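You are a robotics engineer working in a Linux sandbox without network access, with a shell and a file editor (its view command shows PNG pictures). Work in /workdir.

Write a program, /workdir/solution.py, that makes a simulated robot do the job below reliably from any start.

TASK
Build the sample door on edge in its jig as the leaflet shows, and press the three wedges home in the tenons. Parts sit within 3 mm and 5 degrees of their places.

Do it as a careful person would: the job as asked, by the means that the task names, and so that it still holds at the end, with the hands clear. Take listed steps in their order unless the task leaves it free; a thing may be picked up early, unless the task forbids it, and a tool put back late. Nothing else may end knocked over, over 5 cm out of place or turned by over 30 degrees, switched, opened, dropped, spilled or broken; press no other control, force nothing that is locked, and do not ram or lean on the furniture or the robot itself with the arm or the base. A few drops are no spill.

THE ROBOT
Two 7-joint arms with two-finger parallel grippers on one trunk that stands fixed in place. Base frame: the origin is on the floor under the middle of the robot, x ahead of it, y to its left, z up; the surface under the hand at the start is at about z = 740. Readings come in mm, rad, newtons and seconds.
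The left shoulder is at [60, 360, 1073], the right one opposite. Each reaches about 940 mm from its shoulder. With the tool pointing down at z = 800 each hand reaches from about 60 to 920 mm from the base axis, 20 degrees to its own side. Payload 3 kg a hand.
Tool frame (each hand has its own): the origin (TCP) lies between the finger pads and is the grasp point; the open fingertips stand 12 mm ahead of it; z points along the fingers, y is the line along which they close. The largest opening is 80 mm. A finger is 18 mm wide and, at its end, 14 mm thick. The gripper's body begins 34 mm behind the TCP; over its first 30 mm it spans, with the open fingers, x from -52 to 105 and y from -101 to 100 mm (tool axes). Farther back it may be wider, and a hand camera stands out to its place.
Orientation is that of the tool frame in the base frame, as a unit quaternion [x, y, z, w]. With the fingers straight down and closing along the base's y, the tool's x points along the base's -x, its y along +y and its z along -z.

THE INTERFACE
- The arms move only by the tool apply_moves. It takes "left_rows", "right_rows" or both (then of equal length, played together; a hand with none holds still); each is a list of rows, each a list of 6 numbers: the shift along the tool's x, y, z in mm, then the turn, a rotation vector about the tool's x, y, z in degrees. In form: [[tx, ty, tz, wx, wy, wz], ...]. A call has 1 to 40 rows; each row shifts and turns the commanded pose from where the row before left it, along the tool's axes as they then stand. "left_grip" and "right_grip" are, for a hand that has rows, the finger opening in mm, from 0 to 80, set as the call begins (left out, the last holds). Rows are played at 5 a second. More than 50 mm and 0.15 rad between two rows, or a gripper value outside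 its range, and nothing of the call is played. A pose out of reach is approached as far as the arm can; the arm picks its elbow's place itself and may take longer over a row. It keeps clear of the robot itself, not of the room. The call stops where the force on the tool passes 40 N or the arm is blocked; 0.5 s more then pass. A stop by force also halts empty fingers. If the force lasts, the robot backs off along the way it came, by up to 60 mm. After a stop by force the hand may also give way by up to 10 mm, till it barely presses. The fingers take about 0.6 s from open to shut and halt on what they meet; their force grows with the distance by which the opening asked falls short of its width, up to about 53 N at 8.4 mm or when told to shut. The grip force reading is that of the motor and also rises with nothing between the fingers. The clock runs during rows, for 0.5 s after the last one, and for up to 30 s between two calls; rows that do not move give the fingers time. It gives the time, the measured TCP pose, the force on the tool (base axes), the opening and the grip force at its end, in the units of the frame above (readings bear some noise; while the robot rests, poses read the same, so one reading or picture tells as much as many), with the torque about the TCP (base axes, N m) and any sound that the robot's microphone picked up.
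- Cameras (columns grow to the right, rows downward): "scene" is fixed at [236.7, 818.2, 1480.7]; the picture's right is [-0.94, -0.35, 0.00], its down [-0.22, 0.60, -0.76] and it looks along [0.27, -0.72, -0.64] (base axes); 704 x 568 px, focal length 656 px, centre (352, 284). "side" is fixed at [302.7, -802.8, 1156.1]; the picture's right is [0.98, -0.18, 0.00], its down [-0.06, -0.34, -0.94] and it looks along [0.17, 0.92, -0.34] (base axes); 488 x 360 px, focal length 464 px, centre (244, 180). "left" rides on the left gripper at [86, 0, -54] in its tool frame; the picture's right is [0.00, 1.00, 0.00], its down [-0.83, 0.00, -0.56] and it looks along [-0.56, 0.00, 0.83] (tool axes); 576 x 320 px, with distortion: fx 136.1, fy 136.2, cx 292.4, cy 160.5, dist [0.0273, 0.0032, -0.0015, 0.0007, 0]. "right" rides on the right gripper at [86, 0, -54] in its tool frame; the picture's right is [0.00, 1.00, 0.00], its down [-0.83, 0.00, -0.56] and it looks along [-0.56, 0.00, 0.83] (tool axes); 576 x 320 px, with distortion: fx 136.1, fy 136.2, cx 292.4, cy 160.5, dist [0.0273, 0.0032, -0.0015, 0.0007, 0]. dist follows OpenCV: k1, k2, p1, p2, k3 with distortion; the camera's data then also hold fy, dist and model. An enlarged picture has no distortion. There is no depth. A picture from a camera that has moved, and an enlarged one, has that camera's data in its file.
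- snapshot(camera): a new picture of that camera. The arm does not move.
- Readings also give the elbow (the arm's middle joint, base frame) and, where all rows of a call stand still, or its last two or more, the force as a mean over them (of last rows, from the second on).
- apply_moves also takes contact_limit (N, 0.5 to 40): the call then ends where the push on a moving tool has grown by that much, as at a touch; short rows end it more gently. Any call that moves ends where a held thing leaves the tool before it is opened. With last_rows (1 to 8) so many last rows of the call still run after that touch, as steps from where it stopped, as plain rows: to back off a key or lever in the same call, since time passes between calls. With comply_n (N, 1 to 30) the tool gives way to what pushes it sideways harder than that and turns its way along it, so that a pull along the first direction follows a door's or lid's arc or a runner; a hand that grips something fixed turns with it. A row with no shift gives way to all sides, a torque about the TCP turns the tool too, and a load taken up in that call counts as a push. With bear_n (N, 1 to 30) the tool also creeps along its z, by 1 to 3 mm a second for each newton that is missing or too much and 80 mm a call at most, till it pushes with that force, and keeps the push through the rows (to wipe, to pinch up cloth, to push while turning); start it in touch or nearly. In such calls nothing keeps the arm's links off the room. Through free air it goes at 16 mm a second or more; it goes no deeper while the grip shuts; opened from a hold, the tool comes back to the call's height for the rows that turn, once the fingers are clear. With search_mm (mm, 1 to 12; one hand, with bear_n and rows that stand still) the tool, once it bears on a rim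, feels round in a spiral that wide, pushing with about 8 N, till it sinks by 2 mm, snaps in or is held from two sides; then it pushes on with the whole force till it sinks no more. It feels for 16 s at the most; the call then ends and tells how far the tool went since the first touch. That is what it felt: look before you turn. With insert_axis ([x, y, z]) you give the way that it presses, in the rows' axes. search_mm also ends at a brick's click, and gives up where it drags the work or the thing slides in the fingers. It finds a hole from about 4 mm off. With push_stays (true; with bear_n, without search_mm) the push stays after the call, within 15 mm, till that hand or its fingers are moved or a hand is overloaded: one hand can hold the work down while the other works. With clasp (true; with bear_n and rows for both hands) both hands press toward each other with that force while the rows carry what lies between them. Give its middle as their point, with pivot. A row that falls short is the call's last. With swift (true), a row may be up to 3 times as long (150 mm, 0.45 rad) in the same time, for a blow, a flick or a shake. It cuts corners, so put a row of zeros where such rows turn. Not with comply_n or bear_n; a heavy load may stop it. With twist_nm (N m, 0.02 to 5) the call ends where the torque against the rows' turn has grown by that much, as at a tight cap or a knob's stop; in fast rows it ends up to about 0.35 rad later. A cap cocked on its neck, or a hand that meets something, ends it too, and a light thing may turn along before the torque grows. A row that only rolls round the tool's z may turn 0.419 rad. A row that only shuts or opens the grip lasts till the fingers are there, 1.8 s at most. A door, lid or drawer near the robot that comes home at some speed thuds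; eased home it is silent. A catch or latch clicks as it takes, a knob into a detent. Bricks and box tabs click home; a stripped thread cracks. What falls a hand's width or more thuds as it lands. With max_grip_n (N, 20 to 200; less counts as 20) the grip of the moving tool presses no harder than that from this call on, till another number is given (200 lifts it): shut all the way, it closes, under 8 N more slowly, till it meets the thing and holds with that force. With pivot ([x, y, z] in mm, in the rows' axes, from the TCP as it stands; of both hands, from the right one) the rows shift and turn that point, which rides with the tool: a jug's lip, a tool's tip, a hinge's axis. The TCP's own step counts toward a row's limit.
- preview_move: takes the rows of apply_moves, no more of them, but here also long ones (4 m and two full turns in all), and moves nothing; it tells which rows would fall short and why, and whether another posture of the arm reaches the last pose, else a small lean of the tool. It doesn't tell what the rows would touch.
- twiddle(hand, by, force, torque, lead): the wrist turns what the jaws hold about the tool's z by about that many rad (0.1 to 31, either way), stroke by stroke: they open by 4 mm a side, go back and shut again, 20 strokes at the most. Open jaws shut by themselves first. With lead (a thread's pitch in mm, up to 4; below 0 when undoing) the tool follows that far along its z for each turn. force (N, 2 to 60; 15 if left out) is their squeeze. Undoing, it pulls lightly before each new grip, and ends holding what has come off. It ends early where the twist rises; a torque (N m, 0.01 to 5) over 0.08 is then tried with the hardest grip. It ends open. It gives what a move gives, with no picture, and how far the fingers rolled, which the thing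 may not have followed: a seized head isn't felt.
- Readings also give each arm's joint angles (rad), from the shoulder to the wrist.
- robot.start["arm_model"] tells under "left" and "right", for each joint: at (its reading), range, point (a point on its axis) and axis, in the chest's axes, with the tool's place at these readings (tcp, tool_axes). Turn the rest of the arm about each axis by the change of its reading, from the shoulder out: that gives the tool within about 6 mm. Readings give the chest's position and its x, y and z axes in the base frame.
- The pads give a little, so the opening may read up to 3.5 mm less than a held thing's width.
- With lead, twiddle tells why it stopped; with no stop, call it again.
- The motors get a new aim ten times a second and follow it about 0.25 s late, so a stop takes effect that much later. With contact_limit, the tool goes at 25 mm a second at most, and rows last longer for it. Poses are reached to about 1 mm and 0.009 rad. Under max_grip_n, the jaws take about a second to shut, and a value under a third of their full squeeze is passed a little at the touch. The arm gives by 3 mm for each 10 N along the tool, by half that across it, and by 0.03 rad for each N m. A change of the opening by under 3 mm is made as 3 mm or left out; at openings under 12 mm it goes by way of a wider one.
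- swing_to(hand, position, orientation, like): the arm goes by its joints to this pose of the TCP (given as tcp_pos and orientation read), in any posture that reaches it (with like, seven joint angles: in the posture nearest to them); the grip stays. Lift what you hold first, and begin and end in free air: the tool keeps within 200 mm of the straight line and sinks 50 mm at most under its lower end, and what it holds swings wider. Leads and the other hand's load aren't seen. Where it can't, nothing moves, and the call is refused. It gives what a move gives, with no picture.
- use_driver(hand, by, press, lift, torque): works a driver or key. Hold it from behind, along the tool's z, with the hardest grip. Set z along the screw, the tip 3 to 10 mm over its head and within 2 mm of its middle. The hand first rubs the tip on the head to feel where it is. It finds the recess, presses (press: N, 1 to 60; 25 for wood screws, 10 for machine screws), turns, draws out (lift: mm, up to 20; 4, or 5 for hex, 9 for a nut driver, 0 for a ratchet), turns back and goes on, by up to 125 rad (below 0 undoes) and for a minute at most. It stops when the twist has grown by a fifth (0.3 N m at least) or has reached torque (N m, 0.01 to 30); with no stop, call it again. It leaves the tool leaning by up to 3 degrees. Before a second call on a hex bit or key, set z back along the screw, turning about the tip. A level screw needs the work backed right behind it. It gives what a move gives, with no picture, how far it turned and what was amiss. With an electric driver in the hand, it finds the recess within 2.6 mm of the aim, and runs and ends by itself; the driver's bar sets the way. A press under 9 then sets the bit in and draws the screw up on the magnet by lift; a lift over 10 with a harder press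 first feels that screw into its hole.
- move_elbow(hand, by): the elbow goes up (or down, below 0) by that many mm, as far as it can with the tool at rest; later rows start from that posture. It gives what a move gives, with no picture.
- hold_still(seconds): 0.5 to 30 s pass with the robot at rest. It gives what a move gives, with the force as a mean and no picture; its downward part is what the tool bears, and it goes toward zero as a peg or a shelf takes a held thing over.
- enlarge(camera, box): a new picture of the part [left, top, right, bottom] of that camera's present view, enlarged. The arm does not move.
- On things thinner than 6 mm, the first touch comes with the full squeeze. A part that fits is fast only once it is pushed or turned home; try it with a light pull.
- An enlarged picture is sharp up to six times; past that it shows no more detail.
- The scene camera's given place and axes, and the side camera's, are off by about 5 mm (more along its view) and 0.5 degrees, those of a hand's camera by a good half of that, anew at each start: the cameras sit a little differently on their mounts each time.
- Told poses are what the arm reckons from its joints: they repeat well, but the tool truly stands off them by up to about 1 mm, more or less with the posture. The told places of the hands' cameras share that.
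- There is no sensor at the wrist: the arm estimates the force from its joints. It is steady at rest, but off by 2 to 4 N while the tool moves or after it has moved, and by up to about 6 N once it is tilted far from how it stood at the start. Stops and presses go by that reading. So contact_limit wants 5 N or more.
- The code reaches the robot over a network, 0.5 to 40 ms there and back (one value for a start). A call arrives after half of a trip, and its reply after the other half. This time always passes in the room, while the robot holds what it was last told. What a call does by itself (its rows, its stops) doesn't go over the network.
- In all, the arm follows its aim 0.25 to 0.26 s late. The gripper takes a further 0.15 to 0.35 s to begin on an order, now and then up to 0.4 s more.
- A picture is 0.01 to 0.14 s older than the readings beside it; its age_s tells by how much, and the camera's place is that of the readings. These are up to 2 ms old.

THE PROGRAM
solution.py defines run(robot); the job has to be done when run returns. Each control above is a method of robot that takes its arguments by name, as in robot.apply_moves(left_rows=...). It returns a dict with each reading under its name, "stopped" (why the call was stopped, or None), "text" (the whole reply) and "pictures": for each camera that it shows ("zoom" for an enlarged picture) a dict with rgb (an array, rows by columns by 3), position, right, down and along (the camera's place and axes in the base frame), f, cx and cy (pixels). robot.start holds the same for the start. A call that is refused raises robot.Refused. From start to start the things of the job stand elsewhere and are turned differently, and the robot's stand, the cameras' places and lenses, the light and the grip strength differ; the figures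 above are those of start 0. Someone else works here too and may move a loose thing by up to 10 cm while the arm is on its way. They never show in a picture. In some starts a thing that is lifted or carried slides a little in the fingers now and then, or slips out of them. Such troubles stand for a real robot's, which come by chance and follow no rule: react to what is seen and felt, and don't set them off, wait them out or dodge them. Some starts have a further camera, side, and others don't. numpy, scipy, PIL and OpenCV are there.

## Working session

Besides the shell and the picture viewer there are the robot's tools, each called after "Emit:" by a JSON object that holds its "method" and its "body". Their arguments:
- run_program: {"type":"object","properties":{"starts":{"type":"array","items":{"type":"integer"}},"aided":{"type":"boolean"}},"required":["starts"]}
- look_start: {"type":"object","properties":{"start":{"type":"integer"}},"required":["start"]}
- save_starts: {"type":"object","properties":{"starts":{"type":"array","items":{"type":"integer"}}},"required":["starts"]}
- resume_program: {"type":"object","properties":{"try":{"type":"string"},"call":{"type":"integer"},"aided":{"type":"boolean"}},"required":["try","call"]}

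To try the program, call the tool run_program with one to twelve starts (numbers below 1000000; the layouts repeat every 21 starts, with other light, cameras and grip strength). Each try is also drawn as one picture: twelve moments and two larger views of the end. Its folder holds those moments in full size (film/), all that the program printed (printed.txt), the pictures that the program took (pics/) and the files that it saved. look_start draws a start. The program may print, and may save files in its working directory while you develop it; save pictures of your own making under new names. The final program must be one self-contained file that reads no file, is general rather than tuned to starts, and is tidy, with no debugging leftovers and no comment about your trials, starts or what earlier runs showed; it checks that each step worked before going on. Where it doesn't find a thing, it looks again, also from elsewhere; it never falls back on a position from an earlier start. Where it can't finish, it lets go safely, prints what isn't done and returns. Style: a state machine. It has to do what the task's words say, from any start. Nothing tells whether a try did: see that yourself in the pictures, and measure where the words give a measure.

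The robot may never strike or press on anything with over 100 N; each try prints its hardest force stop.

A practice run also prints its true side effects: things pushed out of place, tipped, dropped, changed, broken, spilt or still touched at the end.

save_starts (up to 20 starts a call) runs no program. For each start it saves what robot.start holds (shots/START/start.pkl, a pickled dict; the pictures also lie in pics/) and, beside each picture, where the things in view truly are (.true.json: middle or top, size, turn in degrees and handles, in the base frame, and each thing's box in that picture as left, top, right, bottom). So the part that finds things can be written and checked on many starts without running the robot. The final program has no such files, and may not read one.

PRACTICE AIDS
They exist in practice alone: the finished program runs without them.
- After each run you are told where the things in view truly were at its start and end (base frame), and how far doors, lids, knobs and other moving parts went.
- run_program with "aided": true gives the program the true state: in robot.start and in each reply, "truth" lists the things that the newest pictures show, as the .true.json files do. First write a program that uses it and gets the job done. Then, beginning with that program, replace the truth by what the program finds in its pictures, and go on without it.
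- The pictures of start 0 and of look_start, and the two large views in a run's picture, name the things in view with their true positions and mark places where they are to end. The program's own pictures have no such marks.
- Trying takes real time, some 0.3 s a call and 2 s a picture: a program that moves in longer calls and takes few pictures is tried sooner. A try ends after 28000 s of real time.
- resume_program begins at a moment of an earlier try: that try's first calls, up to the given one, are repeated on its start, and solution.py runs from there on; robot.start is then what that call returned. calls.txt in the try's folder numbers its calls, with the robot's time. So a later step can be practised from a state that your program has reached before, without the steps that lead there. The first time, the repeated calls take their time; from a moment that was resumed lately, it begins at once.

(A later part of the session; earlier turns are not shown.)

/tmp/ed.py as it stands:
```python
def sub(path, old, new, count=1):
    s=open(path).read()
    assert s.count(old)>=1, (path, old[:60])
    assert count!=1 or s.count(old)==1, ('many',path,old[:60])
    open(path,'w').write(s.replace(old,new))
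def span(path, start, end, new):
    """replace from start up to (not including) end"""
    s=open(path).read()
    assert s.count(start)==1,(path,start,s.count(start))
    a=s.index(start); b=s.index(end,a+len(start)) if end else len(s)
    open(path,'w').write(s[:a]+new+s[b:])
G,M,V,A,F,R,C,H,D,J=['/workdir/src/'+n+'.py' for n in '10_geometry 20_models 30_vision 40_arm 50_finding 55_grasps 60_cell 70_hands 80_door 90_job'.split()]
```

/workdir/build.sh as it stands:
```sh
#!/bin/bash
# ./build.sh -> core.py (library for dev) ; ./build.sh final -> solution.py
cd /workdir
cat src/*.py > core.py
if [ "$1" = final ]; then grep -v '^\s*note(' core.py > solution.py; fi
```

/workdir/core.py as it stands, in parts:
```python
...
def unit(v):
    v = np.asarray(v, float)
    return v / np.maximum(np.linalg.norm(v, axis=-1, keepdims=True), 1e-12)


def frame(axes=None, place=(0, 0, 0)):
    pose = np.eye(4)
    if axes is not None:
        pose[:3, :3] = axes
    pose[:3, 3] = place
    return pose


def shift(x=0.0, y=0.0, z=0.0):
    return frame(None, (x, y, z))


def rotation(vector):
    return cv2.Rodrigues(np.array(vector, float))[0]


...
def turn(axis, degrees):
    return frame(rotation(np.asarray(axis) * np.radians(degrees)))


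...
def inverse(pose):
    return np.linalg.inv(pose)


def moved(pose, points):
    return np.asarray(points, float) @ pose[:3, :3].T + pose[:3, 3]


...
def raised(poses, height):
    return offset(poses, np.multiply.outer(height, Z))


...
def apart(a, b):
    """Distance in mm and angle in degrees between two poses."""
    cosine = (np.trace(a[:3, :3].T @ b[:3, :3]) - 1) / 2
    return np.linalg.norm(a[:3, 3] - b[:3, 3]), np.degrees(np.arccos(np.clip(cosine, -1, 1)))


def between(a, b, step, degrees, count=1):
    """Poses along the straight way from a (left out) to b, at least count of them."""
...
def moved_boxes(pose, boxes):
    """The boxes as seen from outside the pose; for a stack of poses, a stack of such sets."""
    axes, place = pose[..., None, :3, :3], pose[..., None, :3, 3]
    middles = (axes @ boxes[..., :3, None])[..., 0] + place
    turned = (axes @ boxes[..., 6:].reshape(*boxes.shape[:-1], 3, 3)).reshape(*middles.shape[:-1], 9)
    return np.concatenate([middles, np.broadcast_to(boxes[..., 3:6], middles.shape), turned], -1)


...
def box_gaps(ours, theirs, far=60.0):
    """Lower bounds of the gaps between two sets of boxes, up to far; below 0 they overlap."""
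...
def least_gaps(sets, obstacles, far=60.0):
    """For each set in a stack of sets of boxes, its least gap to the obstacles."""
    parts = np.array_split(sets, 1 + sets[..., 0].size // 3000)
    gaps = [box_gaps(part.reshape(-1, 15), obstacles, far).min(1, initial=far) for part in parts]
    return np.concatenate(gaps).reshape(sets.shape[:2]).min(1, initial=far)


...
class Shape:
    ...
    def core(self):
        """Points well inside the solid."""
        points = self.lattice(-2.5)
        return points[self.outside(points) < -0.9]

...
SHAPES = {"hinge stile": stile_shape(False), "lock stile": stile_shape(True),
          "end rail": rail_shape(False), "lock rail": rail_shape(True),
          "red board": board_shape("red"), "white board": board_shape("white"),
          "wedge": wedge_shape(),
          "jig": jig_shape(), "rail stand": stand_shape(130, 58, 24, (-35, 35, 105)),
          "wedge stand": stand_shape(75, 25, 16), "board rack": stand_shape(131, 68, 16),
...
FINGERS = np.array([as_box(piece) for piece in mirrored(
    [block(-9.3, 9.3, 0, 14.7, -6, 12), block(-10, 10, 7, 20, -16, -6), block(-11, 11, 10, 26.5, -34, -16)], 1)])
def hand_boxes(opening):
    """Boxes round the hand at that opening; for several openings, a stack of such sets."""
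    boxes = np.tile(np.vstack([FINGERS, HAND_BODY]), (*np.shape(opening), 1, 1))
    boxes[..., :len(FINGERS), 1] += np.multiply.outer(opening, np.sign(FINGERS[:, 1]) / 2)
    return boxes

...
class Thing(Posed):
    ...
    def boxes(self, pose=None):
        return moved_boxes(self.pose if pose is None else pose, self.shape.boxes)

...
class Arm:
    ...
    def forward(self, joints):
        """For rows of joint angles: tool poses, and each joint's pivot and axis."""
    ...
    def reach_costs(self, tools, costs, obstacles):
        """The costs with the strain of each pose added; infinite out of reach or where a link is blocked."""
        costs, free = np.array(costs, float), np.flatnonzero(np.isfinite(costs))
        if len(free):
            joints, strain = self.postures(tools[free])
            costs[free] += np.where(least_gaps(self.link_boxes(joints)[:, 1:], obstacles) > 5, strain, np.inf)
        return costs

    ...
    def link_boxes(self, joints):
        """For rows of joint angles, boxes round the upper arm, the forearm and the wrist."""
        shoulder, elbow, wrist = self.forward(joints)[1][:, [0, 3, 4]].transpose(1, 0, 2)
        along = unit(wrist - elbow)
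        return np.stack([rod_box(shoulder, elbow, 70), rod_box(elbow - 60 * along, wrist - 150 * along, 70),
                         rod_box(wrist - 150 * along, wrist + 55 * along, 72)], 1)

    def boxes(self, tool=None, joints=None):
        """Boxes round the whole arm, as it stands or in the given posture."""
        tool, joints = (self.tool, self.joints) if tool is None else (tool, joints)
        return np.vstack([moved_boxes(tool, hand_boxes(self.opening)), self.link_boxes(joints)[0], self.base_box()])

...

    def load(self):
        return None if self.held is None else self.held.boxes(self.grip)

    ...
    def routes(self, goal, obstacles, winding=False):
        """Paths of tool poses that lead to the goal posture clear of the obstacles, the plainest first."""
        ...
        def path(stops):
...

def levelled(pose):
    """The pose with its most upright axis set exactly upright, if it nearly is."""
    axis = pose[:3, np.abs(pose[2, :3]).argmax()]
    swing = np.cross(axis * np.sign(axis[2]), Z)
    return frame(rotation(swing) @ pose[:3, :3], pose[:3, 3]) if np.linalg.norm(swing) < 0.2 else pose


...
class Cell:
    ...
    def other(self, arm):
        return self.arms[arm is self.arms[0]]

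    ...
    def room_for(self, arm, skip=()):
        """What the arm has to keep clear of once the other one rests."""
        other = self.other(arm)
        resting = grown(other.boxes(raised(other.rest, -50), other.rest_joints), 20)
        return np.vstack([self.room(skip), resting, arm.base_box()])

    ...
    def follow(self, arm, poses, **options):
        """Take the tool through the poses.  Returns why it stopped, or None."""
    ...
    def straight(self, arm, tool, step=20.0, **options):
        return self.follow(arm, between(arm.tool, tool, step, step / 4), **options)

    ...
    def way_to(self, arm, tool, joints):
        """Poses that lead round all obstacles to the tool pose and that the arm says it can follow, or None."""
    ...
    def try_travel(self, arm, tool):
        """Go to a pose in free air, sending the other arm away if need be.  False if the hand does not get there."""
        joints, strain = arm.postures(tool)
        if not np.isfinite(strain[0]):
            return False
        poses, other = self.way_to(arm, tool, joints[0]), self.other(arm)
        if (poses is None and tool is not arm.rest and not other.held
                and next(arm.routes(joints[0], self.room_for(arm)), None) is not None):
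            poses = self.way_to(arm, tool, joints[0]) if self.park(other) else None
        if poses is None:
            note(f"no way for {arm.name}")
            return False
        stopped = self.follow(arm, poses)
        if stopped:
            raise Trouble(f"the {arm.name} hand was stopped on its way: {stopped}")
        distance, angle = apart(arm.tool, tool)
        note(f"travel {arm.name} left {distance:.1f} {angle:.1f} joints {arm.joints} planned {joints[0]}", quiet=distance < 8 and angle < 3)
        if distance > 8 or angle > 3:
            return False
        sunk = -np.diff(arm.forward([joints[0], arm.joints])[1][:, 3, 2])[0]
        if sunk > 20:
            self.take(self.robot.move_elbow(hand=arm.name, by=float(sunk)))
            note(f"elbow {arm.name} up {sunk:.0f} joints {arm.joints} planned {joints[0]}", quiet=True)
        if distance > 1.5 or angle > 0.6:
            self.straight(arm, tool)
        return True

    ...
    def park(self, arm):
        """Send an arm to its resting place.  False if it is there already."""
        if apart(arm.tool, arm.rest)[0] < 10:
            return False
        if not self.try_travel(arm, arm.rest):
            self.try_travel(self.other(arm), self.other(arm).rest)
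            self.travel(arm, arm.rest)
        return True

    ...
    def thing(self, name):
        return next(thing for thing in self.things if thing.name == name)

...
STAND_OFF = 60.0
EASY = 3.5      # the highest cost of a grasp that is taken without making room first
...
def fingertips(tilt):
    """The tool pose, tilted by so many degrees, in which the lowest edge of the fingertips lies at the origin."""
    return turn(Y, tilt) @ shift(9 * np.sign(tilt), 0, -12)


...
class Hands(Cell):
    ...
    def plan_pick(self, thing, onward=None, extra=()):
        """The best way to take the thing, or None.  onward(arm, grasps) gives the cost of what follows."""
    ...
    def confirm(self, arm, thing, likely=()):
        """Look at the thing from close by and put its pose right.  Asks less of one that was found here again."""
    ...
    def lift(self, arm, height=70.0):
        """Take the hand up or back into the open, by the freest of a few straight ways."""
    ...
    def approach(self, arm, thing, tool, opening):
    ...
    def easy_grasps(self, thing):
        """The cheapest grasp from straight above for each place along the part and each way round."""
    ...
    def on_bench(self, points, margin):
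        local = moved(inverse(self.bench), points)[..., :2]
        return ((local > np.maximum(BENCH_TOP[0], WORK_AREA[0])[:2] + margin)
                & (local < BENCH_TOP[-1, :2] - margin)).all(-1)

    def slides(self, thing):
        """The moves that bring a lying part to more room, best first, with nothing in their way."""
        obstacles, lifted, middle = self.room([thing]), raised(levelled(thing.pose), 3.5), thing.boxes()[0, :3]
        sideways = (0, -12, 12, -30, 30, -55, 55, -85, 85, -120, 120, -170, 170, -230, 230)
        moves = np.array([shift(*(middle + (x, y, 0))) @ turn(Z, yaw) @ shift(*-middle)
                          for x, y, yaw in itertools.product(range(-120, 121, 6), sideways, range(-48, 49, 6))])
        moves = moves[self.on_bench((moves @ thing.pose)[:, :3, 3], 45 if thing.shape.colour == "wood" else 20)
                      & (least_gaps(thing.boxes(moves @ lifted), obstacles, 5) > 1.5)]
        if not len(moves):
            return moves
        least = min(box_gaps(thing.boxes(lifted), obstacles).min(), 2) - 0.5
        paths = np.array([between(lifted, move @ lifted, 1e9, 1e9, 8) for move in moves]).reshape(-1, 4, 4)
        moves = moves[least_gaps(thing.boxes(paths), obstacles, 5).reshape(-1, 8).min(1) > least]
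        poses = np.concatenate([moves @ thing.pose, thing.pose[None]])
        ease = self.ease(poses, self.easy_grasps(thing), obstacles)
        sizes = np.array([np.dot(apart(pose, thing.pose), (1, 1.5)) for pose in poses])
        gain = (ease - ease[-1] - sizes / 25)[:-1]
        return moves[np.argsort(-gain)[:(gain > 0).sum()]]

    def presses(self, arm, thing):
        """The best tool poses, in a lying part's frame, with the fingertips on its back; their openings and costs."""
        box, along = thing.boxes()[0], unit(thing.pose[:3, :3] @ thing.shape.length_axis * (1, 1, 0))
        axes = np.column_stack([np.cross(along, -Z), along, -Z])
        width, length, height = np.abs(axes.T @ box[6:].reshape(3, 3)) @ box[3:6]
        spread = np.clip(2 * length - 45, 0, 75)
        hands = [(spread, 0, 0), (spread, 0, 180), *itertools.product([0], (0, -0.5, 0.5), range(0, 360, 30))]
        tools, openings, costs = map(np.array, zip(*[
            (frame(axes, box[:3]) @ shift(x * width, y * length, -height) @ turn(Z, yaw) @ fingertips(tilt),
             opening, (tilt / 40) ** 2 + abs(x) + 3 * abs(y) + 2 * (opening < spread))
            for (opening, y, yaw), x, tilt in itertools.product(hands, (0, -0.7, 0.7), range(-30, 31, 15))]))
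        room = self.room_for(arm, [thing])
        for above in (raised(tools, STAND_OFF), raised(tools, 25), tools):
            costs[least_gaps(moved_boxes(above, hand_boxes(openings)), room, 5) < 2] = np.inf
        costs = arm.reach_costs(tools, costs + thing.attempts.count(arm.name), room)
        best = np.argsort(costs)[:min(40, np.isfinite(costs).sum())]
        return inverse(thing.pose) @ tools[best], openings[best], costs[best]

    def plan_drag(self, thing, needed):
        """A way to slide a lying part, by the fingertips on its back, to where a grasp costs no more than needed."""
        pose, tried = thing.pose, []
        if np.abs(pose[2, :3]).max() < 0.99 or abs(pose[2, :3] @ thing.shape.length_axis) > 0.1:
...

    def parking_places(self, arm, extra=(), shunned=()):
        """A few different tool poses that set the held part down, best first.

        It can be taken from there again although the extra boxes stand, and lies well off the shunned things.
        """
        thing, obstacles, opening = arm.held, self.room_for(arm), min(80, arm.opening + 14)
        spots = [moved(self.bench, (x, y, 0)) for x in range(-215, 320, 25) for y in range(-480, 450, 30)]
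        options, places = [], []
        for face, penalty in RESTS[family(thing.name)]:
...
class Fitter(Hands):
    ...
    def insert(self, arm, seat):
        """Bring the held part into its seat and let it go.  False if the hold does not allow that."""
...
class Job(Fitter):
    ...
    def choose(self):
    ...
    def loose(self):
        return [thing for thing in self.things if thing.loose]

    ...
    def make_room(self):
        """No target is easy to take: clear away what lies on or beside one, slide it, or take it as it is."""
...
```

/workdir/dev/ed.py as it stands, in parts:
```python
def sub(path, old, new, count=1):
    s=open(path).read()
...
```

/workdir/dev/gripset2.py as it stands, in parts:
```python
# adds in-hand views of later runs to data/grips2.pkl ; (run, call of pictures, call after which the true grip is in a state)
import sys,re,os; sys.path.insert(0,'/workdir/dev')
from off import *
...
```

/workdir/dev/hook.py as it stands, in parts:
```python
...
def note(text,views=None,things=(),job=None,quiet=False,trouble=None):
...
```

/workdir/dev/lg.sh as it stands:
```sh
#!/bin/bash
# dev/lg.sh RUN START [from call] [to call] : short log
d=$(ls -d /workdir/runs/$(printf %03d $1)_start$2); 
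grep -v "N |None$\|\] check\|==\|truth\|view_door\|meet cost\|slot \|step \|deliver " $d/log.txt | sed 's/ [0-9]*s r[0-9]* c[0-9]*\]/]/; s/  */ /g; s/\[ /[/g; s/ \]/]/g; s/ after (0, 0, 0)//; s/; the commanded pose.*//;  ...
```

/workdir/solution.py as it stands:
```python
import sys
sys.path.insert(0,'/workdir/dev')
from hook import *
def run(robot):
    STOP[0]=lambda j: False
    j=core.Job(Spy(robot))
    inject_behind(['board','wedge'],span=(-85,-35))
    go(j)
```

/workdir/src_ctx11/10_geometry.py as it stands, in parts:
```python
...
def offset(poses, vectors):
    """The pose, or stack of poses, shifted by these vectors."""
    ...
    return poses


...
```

```bash
cd /workdir && cat > /tmp/e.py <<'E'
import sys; sys.path.insert(0,'/workdir/dev')
from ed import *
sub(F,'''def levelled(pose):
    """The pose with its most upright axis set exactly upright, if it nearly is."""
    axis = pose[:3, np.abs(pose[2, :3]).argmax()]
    swing = np.cross(axis * np.sign(axis[2]), Z)
    return frame(rotation(swing) @ pose[:3, :3], pose[:3, 3]) if np.linalg.norm(swing) < 0.2 else pose
''','''def levelled(pose, most=0.2):
    """The pose with its most upright axis set exactly upright, unless that leans by more than the most."""
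    axis = pose[:3, np.abs(pose[2, :3]).argmax()]
    swing, lean = np.cross(axis * np.sign(axis[2]), Z), np.arccos(min(abs(axis[2]), 1))
    return frame(rotation(swing / np.sinc(lean / np.pi)) @ pose[:3, :3], pose[:3, 3]) if lean < most else pose


def laid_flat(thing):
    """The pose that a thing takes once nothing props it up."""
    flat = levelled(thing.pose, np.inf)
    now, then = (moved(pose, thing.shape.corners)[:, 2].min() for pose in (thing.pose, flat))
    return raised(flat, now - then)
''')
span(H,"    def slides(self, thing):","    def parking_places(",'''    def slides(self, thing):
        """The moves that bring a lying part to more room, best first, with nothing in their way."""
        obstacles, flat, middle = self.room([thing]), laid_flat(thing), thing.boxes()[0, :3]
        sideways = (0, -12, 12, -30, 30, -55, 55, -85, 85, -120, 120, -170, 170, -230, 230)
        moves = np.array([shift(*(middle + (x, y, 0))) @ turn(Z, yaw) @ shift(*-middle)
                          for x, y, yaw in itertools.product(range(-120, 121, 6), sideways, range(-48, 49, 6))])
        moves = moves[self.on_bench((moves @ flat)[:, :3, 3], 45 if thing.shape.colour == "wood" else 20)
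                      & (least_gaps(thing.boxes(moves @ raised(flat, 3.5)), obstacles, 5) > 1.5)]
        if not len(moves):
            return moves
        lifted = raised(levelled(thing.pose), 3.5)
        least = min(box_gaps(thing.boxes(lifted), obstacles).min(), 2) - 0.5
        paths = np.array([between(lifted, move @ lifted, 1e9, 1e9, 8) for move in moves]).reshape(-1, 4, 4)
        moves = moves[least_gaps(thing.boxes(paths), obstacles, 5).reshape(-1, 8).min(1) > least]
        poses = np.concatenate([moves @ flat, flat[None]])
        ease = self.ease(poses, self.easy_grasps(Thing(thing.name, thing.shape, flat)), obstacles)
        sizes = np.array([np.dot(apart(pose, flat), (1, 1.5)) for pose in poses])
        gain = (ease - ease[-1] - sizes / 25 + len(thing.attempts) * self.chance.random(len(poses)))[:-1]
        return moves[np.argsort(-gain)[:(gain > 0).sum()]]

    def presses(self, arm, thing):
        """The best tool poses, in a lying part's frame, with the fingertips on its back; their openings and costs."""
        box, along = thing.boxes()[0], unit(thing.pose[:3, :3] @ thing.shape.length_axis * (1, 1, 0) + 1e-6 * X)
        axes = np.column_stack([np.cross(along, -Z), along, -Z])
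        width, length, _ = np.abs(axes.T @ box[6:].reshape(3, 3)) @ box[3:6]
        spread = np.clip(2 * length - 45, 0, 75)
        hands = [(spread, 0, 0), (spread, 0, 180), *itertools.product([0], (0, -0.5, 0.5), range(0, 360, 30))]
        tools, openings, costs = map(np.array, zip(*[
            (frame(axes, box[:3]) @ shift(x * width, y * length) @ turn(Z, yaw) @ fingertips(tilt),
             opening, (tilt / 40) ** 2 + abs(x) + 3 * abs(y) + 2 * (opening < spread))
            for (opening, y, yaw), x, tilt in itertools.product(hands, (0, -0.7, 0.7), range(-30, 31, 15))]))
        hand, room = hand_boxes(openings), self.room_for(arm, [thing])
        while (sunk := least_gaps(moved_boxes(tools, hand[:, :len(FINGERS)]), box[None], 1) < -0.5).any():
            tools = raised(tools, 1.0 * sunk)
        for above in (raised(tools, STAND_OFF), raised(tools, 25), tools):
            costs[least_gaps(moved_boxes(above, hand), room, 5) < 2] = np.inf
        costs[least_gaps(moved_boxes(tools, hand[:, len(FINGERS):]), thing.boxes(), 5) < 2] = np.inf
        costs = arm.reach_costs(tools, costs + thing.attempts.count(arm.name), room)
        best = np.argsort(costs)[:min(40, np.isfinite(costs).sum())]
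        return inverse(thing.pose) @ tools[best], openings[best], costs[best]

    def plan_drag(self, thing, needed):
        """A way to slide a part, by the fingertips on its back, to where a grasp costs no more than needed."""
        pose, flat, tried = thing.pose, laid_flat(thing), []
        if needed <= EASY and (apart(pose, flat)[1] > 8 or abs(pose[2, :3] @ thing.shape.length_axis) > 0.1):
            return None
        presses = {arm: found for arm in self.arms if len((found := self.presses(arm, thing))[0])}
        for move in self.slides(thing)[:400] if presses else ():
            goal, options = move @ pose, []
            if len(tried) > 7 or any(sum(apart(goal, other)) < 14 for other in tried):
                continue
            for arm, (tools, openings, costs) in presses.items():
                room = self.room_for(arm, [thing])
                gaps = [least_gaps(moved_boxes(step @ tools, hand_boxes(openings)), room, 5)
                        for step in between(pose, goal, 25, 10, 2)]
                costs = arm.reach_costs(goal @ tools, np.where(np.min(gaps, axis=0) > 2, costs, np.inf), room)
                options.append((costs.min(), arm, tools[costs.argmin()], openings[costs.argmin()]))
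            cost, arm, press, opening = min(options, key=first)
            if np.isfinite(cost):
                tried.append(goal)
                thing.pose = move @ flat
                pick, thing.pose = self.plan_pick(thing), pose
                if (pick.cost if pick else np.inf) <= needed:
                    note(f"drag {thing.name} by {(goal - pose)[:3, 3]} {apart(goal, pose)[1]:.0f} deg {arm.name} cost {cost:.1f} opening {opening} at {(pose @ press)[:3, 3]} z {(pose @ press)[:3, 2]} then {pick and pick.cost}")
                    return arm, thing, press, opening, goal
        return None

    def drag(self, arm, thing, press, opening, goal):
        if not self.approach(arm, thing, raised(thing.pose @ press, STAND_OFF), opening):
            return
        start = thing.pose
        self.straight(arm, raised(start @ press, 12))
        if self.straight(arm, raised(start @ press, -12), 3, contact_limit=5):
            end = goal @ press
            end[2, 3] = arm.tool[2, 3]
            self.follow(arm, [arm.tool] * 6 + between(arm.tool, end, 7, 2), bear_n=7,
                        insert_axis=(-arm.tool[2, :3]).tolist())
            thing.pose = goal
            thing.pose = laid_flat(thing)
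        self.lift(arm, 50)
        self.confirm(arm, thing, between(thing.pose, start, 6, 6))

''')
E
python /tmp/e.py && ./build.sh && cat > /tmp/t8.py <<'E'
import sys,pickle,time
sys.path.insert(0,'/workdir')
import numpy as np, core, glob
from core import *
np.set_printoptions(precision=1,suppress=True,linewidth=200)
core.note=lambda t,**k:print('     ',t)
for f in sys.argv[1:]:
    j=pickle.load(open(f,'rb'))
    for t in j.things: t.shape=SHAPES[t.name]
    t0=time.time()
    try:
        s=j.choose()
        if s=='make_room': s=j.make_room()
    except Trouble as e: s=str(e)
    print(f,s,[(t.name,moved(inverse(j.bench),t.pose[:3,3])) for t in j.targets],f'{time.time()-t0:.0f}s')
E
export OMP_NUM_THREADS=1; ls runs/044_start71/st/0688*; python /tmp/t8.py runs/044_start71/st/0688.pkl runs/043_start48/st/0476.pkl runs/043_start46/st/0647.pkl data/stuck1.pkl data/stuck15.pkl data/stuck14.pkl;  grep -A2 "\] drag" runs/044_start68/log.txt | head -3; grep -A8 "\] drag" runs/044_start{68,51}/log.txt | grep "drag\|confirm\|TROUB" | sed 's/ [0-9]*s r[0-9]* c[0-9]*\]/]/; s/  */ /g' | cut -c1-150
```

```text
runs/044_start71/st/0688.pkl
runs/044_start71/st/0688make_room.pkl
runs/044_start71/st/0688recover.pkl
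runs/044_start71/st/0688search.pkl
      step red board hindering []
runs/044_start71/st/0688.pkl the red board cannot be grasped [('red board', array([-55.3,  59.5,  16.4]))] 4s
      step red board hindering []
runs/043_start48/st/0476.pkl the red board cannot be grasped [('red board', array([ 19.4, -97.7,  48.7]))] 11s
      step red board hindering []
runs/043_start46/st/0647.pkl the red board cannot be grasped [('red board', array([ 91.6, -61.9,   5.8]))] 2s
      step wedge hindering []
      drag wedge by [-90.   0.   0.] 0 deg left cost 2.4 opening 0.0 at [600.6 140.9 761.5] z [ 0.3 -0.  -1. ] then 1.4107416430983664
data/stuck1.pkl slide [('wedge', array([-51. , 176.3,   4.4]))] 2s
      step wedge hindering []
      drag wedge by [-42.  12.   0.] 0 deg left cost 0.3 opening 0.0 at [521.2 464.5 761.7] z [ 0.   0.3 -1. ] then 1.4503907836401417
data/stuck15.pkl slide [('wedge', array([-85.1, 440. ,   4.5]))] 1s
      step red board hindering []
      drag red board by [  6. -30.   0.] 6 deg right cost 4.1 opening 0.0 at [ 519.8 -198.3  762.9] z [-0.5  0.1 -0.9] then 1.5638689676170152
data/stuck14.pkl slide [('red board', array([  69.4, -142.4,    4.5]))] 2s
[96 112s r172 c41] drag lock rail by [-24.98 -84.81   0.  ] 6 deg right cost 0.0 opening 75.0 then 3.9985076727740165
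[96 112s r172 c41] == slide
[103 128s r182 c41] confirm lock rail q 0.89 moved [0.9 0.2] #ov/005
runs/044_start68/log.txt:[96] drag lock rail by [-24.98 -84.81 0. ] 6 deg right cost 0.0 opening 75.0 then 3.9985076727740165
runs/044_start68/log.txt-[103] confirm lock rail q 0.89 moved [0.9 0.2] #ov/005
runs/044_start68/log.txt-[109] confirm lock rail q 0.86 moved [7.7 0.5] #ov/006
runs/044_start68/log.txt:[126] drag lock rail by [ 30.97 -30.2 0. ] 6 deg right cost 1.0 opening 75.0 then 1.608184582877547
runs/044_start68/log.txt-[131] confirm lock rail q 0.88 moved [0.3 0.1] #ov/009
runs/044_start68/log.txt-[137] confirm lock rail q 0.85 moved [3.1 0.1] #ov/010
runs/044_start51/log.txt:[486] drag red board by [-60. 0. 0.] 0 deg left cost 0.0 opening 62.032658370338 then 0.03635989314461945
runs/044_start51/log.txt-[490] confirm red board q 0.74 moved [3.2 0.7] #ov/060
runs/044_start51/log.txt-[496] confirm red board q 0.23 moved [19.3 1. ] #ov/061
runs/044_start51/log.txt-[496] TROUBLE the red board is not where it was
runs/044_start51/log.txt:[536] drag red board by [-36. 0. 0.] 0 deg left cost 0.1 opening 61.89236218659674 then 1.429720857659306
runs/044_start51/log.txt-[543] confirm red board q 0.74 moved [1.9 1.2] #ov/062
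runs/044_start51/log.txt-[549] confirm red board q 0.74 moved [2.4 1.4] #ov/063
```

```bash
cd /workdir && n=$(grep -n "no place to meet" runs/044_start71/log.txt | head -1 | cut -d: -f1); head -n $((n+45)) runs/044_start71/log.txt | tail -n 95 | sed 's/ [0-9]*s r[0-9]* c[0-9]*\]/]/; s/  */ /g; s/ hand would fall short: row [0-9, ]*/ /; s/; another posture.*//' | cut -c1-140 | uniq -c | cut -c5- | head -80
```

```text
  1 [130] deliver lock rail right options [inf 2.2 4.2]
  1 [131] meet cost 2.2 at [333.38 141.97 869.61] stay False
  3 [133] no way for left
  1 [133] meet cost 2.2 at [296.67 133.35 919.9 ] stay False
  3 [135] no way for left
  1 [135] meet cost 2.3 at [334.56 146.43 921.09] stay False
  3 [137] no way for left
  1 [137] meet cost 2.3 at [417.79 162.39 850.98] stay False
  3 [139] no way for left
  1 [139] meet cost 2.4 at [338.34 65.88 941.25] stay False
  3 [141] no way for left
  1 [141] meet cost 2.5 at [341.22 132.52 991.21] stay False
  3 [143] no way for left
  1 [143] meet cost 2.6 at [425.22 124.87 910.23] stay False
  3 [145] no way for left
  1 [145] meet cost 2.6 at [409.86 92.62 904.69] stay False
  3 [147] no way for left
  1 [147] meet cost 2.7 at [415.67 103.81 960.75] stay False
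  3 [149] no way for left
  1 [149] meet cost 2.7 at [302.56 69.21 994.09] stay False
  3 [151] no way for left
  1 [151] meet cost 2.7 at [306.76 176.19 999.28] stay False
  3 [153] no way for left
  1 [153] meet cost 2.7 at [413.04 68.63 948.9 ] stay False
  3 [155] no way for left
  1 [155] TROUBLE the hands find no place to meet
  1 [155] == recover
  1 [157] grip lock rail q 0.78 opening 22.0 change [ 0.03 0.02 -0.1 -0.15 0.01 -0. ] #ov/012
  1 [157] == deliver
  1 [157] deliver lock rail right options [inf 2.2 4.2]
  1 [158] meet cost 2.0 at [417.79 162.39 850.98] stay False
  3 [160] no way for left
  1 [160] meet cost 2.1 at [333.38 141.97 869.61] stay False
  3 [162] no way for left
  1 [162] meet cost 2.2 at [334.56 146.43 921.09] stay False
  3 [164] no way for left
  1 [164] meet cost 2.2 at [296.67 133.35 919.9 ] stay False
  3 [166] no way for left
  1 [166] meet cost 2.3 at [409.86 92.62 904.69] stay False
  3 [168] no way for left
  1 [168] meet cost 2.3 at [338.34 65.88 941.25] stay False
  3 [170] no way for left
  1 [170] meet cost 2.3 at [413.16 68.5 949.28] stay True
  3 [172] no way for left
  1 [172] meet cost 2.4 at [413.16 68.5 949.28] stay True
  3 [172] no way for left
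  1 [172] meet cost 2.4 at [351.26 152.95 936.86] stay False
  3 [174] no way for left
  1 [174] meet cost 2.4 at [386.72 97.49 882.51] stay False
  3 [176] no way for left
  1 [176] meet cost 2.4 at [413.04 68.63 948.9 ] stay False
```

```bash
cd /workdir && n=$(grep -n "no place to meet" runs/044_start71/log.txt | head -1 | cut -d: -f1); head -n $((n-50)) runs/044_start71/log.txt | tail -n 22 | sed 's/ [0-9]*s r[0-9]* c[0-9]*\]/]/; s/  */ /g; s/ hand would fall short: row [0-9, ]*/ /; s/; another posture.*//' | cut -c1-160 | uniq -c | cut -c5-;  dev/lg.sh 44 71 176 215 | uniq | cut -c1-150 | tail -22; cat > /tmp/t7.py <<'E'
import sys,pickle,glob
sys.path.insert(0,'/workdir')
import numpy as np, core
from core import *
np.set_printoptions(precision=2,suppress=True,linewidth=200)
core.note=lambda t,**k:print('   ',t)
j=pickle.load(open('/workdir/runs/044_start71/st/0157.pkl','rb'))
arm=j.arms[0]
print('start',arm.tool[:3,3],arm.tool[:3,2],arm.tool[:3,0],arm.joints, 'fk',arm.forward(arm.joints)[0][0][:3,3])
ob=j.obstacles(arm)
print(arm.gaps(arm.tool,ob), box_gaps(arm.link_boxes(arm.joints)[0],ob).min(1), box_gaps(arm.link_boxes(arm.joints)[0],ob).argmin(1),len(ob))
q=arm.rest_joints
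js=np.linspace(arm.joints,q,14); ts=arm.forward(js)[0]
print(ts[:,:3,3].T); print(arm.gaps(ts,ob,None,arm.load(),js)); print(arm.gaps(ts,ob,None,arm.load()))
print(len(list(itertools.islice(arm.routes(q,ob),3))),len(list(itertools.islice(arm.routes(q,ob,True),3))))
E
python /tmp/t7.py
```

```text
  1 [86] grip hinge stile q 0.77 opening 21.6 change [-0.06 -0.44 0.17 -0.25 0.05 -0.15] #ov/004
  1 [86] == deliver
  1 [86] deliver hinge stile right options [0. 5.8 4. ]
  1 [86] == fit_in
  1 [92] grip hinge stile q 0.79 opening 21.6 change [-0.06 -0.02 0.09 -0.15 0.08 0. ] #ov/005
  1 [92] line_up hinge stile 0.0 right error [ 1.1 -0.23 -1.08 -0. -0.02 -0.04] #ov/006
  1 [93] entered 0 None at [ 0.82 -0.34 0.39 -0.04 -0.11 0.07] force [ 1. -1.7 -1.1]
  1 [94] lowered drop 0.0 at [-0.39 -0.53 0.02 0.2 -0.11 0.09] force [ 0.5 -2.3 10.8]
  1 [96] == check
  1 [102] view_door #ov/007
  1 [102] seen hinge stile 0.0 q 0.81 colour 1.00 128 off [-0.39 0.24 0.21 -0.17 -0.05 0.12]
  1 [102] == choose
  1 [102] step end rail hindering []
  1 [102] == fetch
  1 [102] fetch end rail at [ 665.16 -360.96 759.76] right cost 0.0 grasp [ 3.5 0. -10. ] z [ 0.01 0. -1. ] width 22.0 opening 48.0
  1 [108] confirm end rail q 0.85 moved [1. 0.6] #ov/008
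  1 [114] grip end rail q 0.75 opening 22.0 change [-0.06 -0.5 -0.05 -0.05 0.11 0.3 ] #ov/009
  1 [114] == deliver
  1 [114] meet cost 4.7 at [298.34 75.89 900.85] stay False
  1 [120] groove side 1 q 0.68 n 14 dark [0.44 0.88 1.02] #ov/010
  1 [120] meet cost 4.0 at [302.46 62.3 943.23] stay False
  1 [130] groove side -1 q 0.78 n 36 dark [1.1 1.22 1.33] #ov/011
[176] no way for left
[178] no way for left
[180] no way for left
[180] TROUBLE the hands find no place to meet
[182] grip lock rail q 0.75 opening 22.0 change [0.03 -0.01 -0.04 -0.1 -0. 0.02] #013
[183] preview left 39 left hand would fall short: row 2, 3, 4, 5, 6, 7, 8, 9, 18, 21, 22, 23, 24, 25, 26, 27, 28, 29, 30, 31, 32, 33, 34, 36, 37, 38 (
[184] preview left 43 left hand would fall short: row 2, 3, 4, 5, 6, 7, 8, 9, 10, 11, 12, 13, 14 (row 2: the arm would meet the robot's body; short by
[185] preview left 42 left hand would fall short: row 6, 7, 8, 9, 10, 11, 12, 13, 19, 20, 21, 22, 23, 24, 25, 26, 27, 28, 29, 30, 31, 32, 33, 34, 35, 
[186] preview left 45 left hand would fall short: row 6, 7, 8, 9, 10, 11, 12, 13, 14, 15 (row 6: the arm would meet the robot's body; short by 6.0 mm 
[187] preview left 69 left hand would fall short: row 1, 2, 3, 4, 5, 6, 7, 8, 9, 10, 11, 12, 13, 14, 15, 16, 17, 18, 19, 20, 21, 22, 23, 24, 25, 26, 2
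[195] > apply_moves stopped in row 4 (right hand): the force on the tool changed by as much as was asked
start [155.9  -8.9 878.5] [1.   0.07 0.07] [-0.09  0.78  0.61] [-0.37 -0.74  2.31  2.48 -0.9   1.28  0.51] fk [156.38  -9.03 878.75]
[60.] [-125.95   60.     60.  ] [51  0  0] 54Traceback (most recent call last):
  File "/tmp/t7.py", line 13, in <module>
    js=np.linspace(arm.joints,q,14); ts=arm.forward(js)[0]
                                        ~~~~~~~~~~~^^^^
  File "/workdir/core.py", line 707, in forward
    axes = axes @ (np.eye(3) + np.sin(angle) * cross + (1 - np.cos(angle)) * (cross @ cross))
                               ~~~~~~~~~~~~~~^~~~~~~
ValueError: operands could not be broadcast together with shapes (14,1,1,7) (3,3) 
```

```bash
cd /workdir && cat > /tmp/e.py <<'E'
import sys; sys.path.insert(0,'/workdir/dev')
from ed import *
sub(C,'''        """Go to a pose in free air, sending the other arm away if need be.  False if the hand does not get there."""
''','''        """Go to a pose in free air.  False if the hand does not get there.

        If need be, the other arm is sent away, or an empty hand goes by its resting place.
        """
''')
sub(C,'''        if (poses is None and tool is not arm.rest and not other.held
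                and next(arm.routes(joints[0], self.room_for(arm)), None) is not None):
            poses = self.way_to(arm, tool, joints[0]) if self.park(other) else None
''','''        if poses is None and tool is not arm.rest:
            if not other.held and next(arm.routes(joints[0], self.room_for(arm)), None) is not None and self.park(other):
                poses = self.way_to(arm, tool, joints[0])
            if poses is None and not arm.held and not arm.resting() and self.try_travel(arm, arm.rest):
                poses = self.way_to(arm, tool, joints[0])
''')
sub(C,"        if apart(arm.tool, arm.rest)[0] < 10:\n","        if arm.resting():\n")
sub(A,"    def load(self):","""    def resting(self):
        return apart(self.tool, self.rest)[0] < 10

    def load(self):""")
E
python /tmp/e.py; ./build.sh; cat > /tmp/t6.py <<'E'
import sys,pickle,time
sys.path.insert(0,'/workdir')
import numpy as np, core
from core import *
np.set_printoptions(precision=1,suppress=True,linewidth=200)
core.note=lambda t,**k:print('     ',t)
j=pickle.load(open(sys.argv[1],'rb'))
for t in j.things: t.shape=SHAPES[t.name]
j.choose(); t=j.targets[0]; B=inverse(j.bench)
print([(o.name,moved(B,o.pose[:3,3])) for o in j.loose()])
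for a in j.arms:
    p=j.presses(a,t); print(a.name,len(p[0]),p[2][:5])
    for q in p[0][:3]: print('   ',(B@t.pose@q)[:3,3],(B@t.pose@q)[:3,2],(B@t.pose@q)[:3,0])
s=j.slides(t); print(len(s),[(tuple((m@t.pose-t.pose)[:2,3].round().astype(int).tolist()),round(apart(m,np.eye(4))[1])) for m in s[:14]])
print(box_gaps(t.boxes(),j.room([t])).min(1))
E
python /tmp/t6.py runs/044_start71/st/0688.pkl
```

```text
      step red board hindering []
[('wedge', array([-88. , 406.3,  22.9])), ('wedge', array([-39.8, 406.4,  22.9])), ('wedge', array([  8.1, 406.4,  22.9])), ('lock stile', array([-216. ,   -1.1,   18.2])), ('red board', array([-55.3,  59.5,  16.4]))]
left 10 [0.7 0.8 2.1 2.7 2.8]
    [-68.7  59.4  30.4] [-0.  0. -1.] [-1. -0.  0.]
    [-49.7  59.6  44.3] [ 0.3  0.  -1. ] [-1.  -0.  -0.3]
    [-63.2  59.5  34.3] [ 0.3  0.  -1. ] [-1.  -0.  -0.3]
right 12 [0.6 0.7 1.6 2.6 2.7]
    [-49.7  59.6  44.3] [ 0.3  0.  -1. ] [-1.  -0.  -0.3]
    [-68.7  59.4  30.4] [-0.  0. -1.] [-1. -0.  0.]
    [-63.2  59.5  34.3] [ 0.3  0.  -1. ] [-1.  -0.  -0.3]
0 []
[-1.6]
```

```bash
cd /workdir && cat >> /tmp/t6.py <<'E'
flat=laid_flat(t); print(B@t.pose,B@flat); ob=j.room([t]); g=j.easy_grasps(Thing(t.name,t.shape,flat)); print(len(g.poses))
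P=np.array([offset(flat,-d*X) for d in range(0,121,12)]); print(j.ease(P,g,ob),least_gaps(t.boxes(raised(P,3.5)),ob,5))
E
python /tmp/t6.py runs/044_start71/st/0688.pkl | tail -10; grep -n "class Shape" -A50 src/10_geometry.py | grep -n "corners\|self.boxes"
```

```text
[-1.6]
[[ -0.    0.7  -0.7 -55.3]
 [  1.    0.   -0.   59.5]
 [ -0.   -0.7  -0.7  16.4]
 [  0.    0.    0.    1. ]] [[ -0.   -0.   -1.  -55.3]
 [  1.    0.   -0.   59.6]
 [  0.   -1.    0.    2.9]
 [  0.    0.    0.    1. ]]
10
[-43. -41. -29. -17.  -5.   0.  10.   9.  -2.  -7. -15.] [-6  1  1  1  1  1  1  1  1  1  1]
6:189-        corners = np.vstack(pieces)
7:190-        self.low, self.high = corners.min(0), corners.max(0)
9:192-        self.corners = block(*np.column_stack([self.low, self.high]).ravel())
10:193-        self.boxes = np.array([as_box(corners)] if boxes is None else boxes)
30:213-        return Shape(self.pieces, None, self.boxes, spacing=max(2, (self.high - self.low).max() / 60))
33:216-    def faces_and_edges(corners):
34:217-        hull = ConvexHull(corners)
35:218-        edges = [corners[sorted(set(hull.simplices[i]) & set(hull.simplices[j]))]
```

```bash
cd /workdir && sed -n 136,168p src/10_geometry.py; grep -n "_gaps(.*, [0-9]\+)" src/*.py | cut -c1-190
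```

```text
def box_gaps(ours, theirs, far=60.0):
    """Lower bounds of the gaps between two sets of boxes, up to far; below 0 they overlap."""
    gaps = np.full((len(ours), len(theirs)), far)
    axes_a, axes_b = ours[:, 6:].reshape(-1, 3, 3), theirs[:, 6:].reshape(-1, 3, 3)
    reach_a = np.einsum("nij,nj->ni", np.abs(axes_a), ours[:, 3:6])
    reach_b = np.einsum("nij,nj->ni", np.abs(axes_b), theirs[:, 3:6])
    near = True
    for k in range(3):
        near = near & (np.abs(theirs[:, k] - ours[:, k, None]) < reach_a[:, k, None] + (reach_b[:, k] + far))
    i, j = np.nonzero(near)
    if len(i):
        back = axes_a[i].transpose(0, 2, 1)
        rel, t = back @ axes_b[j], (back @ (theirs[j, :3] - ours[i, :3])[..., None])[..., 0]
        mag, a, b = np.abs(rel), ours[i, 3:6], theirs[j, 3:6]
        face_a = np.abs(t) - a - (mag @ b[..., None])[..., 0]
        face_b = np.abs((t[:, None] @ rel)[:, 0]) - b - (a[:, None] @ mag)[:, 0]
        u, v = [1, 2, 0], [2, 0, 1]
        edge = (np.abs(t[:, v, None] * rel[:, u] - t[:, u, None] * rel[:, v])
                - a[:, u, None] * mag[:, v] - a[:, v, None] * mag[:, u]
                - b[:, None, u] * mag[:, :, v] - b[:, None, v] * mag[:, :, u])
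        length = np.sqrt(np.maximum(1 - rel ** 2, 1e-9))
        edge = np.where(length > 0.05, edge / length, -1e9).reshape(-1, 9)
        gaps[i, j] = np.minimum(far, functools.reduce(np.maximum, [*face_a.T, *face_b.T, *edge.T]))
    return gaps


def least_gaps(sets, obstacles, far=60.0):
    """For each set in a stack of sets of boxes, its least gap to the obstacles."""
    parts = np.array_split(sets, 1 + sets[..., 0].size // 3000)
    gaps = [box_gaps(part.reshape(-1, 15), obstacles, far).min(1, initial=far) for part in parts]
    return np.concatenate(gaps).reshape(sets.shape[:2]).min(1, initial=far)


src/10_geometry.py:165:    gaps = [box_gaps(part.reshape(-1, 15), obstacles, far).min(1, initial=far) for part in parts]
src/40_arm.py:132:        return least_gaps(np.concatenate(sets, 1), obstacles)
src/55_grasps.py:83:        body = least_gaps(boxes[:, len(FINGERS):], obstacles, 15)
src/55_grasps.py:84:        fingers = least_gaps(boxes[:, :len(FINGERS)], obstacles, 5)
src/55_grasps.py:88:            free[free] = least_gaps(moved_boxes(before, hand_boxes(opening[free])), obstacles, 5) > need
src/70_hands.py:161:        return box_gaps(rod_box((tools @ arm.mount)[:, :3, 3], target, 30), self.room()).min(1) > 0
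src/70_hands.py:226:        return np.min([least_gaps(moved_boxes(along_z(grasps.holds, -back), hand_boxes(grasps.widths + play)), holding, 25)
src/70_hands.py:304:        room = np.minimum(least_gaps(boxes, obstacles[~lowest], 12), least_gaps(boxes, obstacles[lowest], 12) * 10)
src/70_hands.py:321:                      & (least_gaps(thing.boxes(moves @ raised(flat, 3.5)), obstacles, 5) > 1.5)]
src/70_hands.py:325:        least = min(box_gaps(thing.boxes(lifted), obstacles).min(), 2) - 0.5
src/70_hands.py:327:        moves = moves[least_gaps(thing.boxes(paths), obstacles, 5).reshape(-1, 8).min(1) > least]
src/70_hands.py:346:        while (sunk := least_gaps(moved_boxes(tools, hand[:, :len(FINGERS)]), box[None], 1) < -0.5).any():
src/70_hands.py:349:            costs[least_gaps(moved_boxes(above, hand), room, 5) < 2] = np.inf
src/70_hands.py:350:        costs[least_gaps(moved_boxes(tools, hand[:, len(FINGERS):]), thing.boxes(), 5) < 2] = np.inf
src/70_hands.py:367:                gaps = [least_gaps(moved_boxes(step @ tools, hand_boxes(openings)), room, 5)
src/70_hands.py:415:            clear = least_gaps(thing.boxes(poses), obstacles[obstacles[:, 2] > BENCH_HEIGHT], 30)
src/70_hands.py:420:                    costs += (115 - least_gaps(thing.boxes(poses), other.boxes(), 115)) / 15
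src/80_door.py:106:            free = np.min([least_gaps(moved_boxes(pose @ symmetry @ holds[left], hand), obstacles, 5)
src/80_door.py:109:                gaps = least_gaps(moved_boxes(raised(tools[left[free]], height), hand[free]), obstacles, 5)
src/90_job.py:170:        gaps = {thing: box_gaps(thing.boxes(), boxes, 110).min() for thing in self.bare(self.loose())
```

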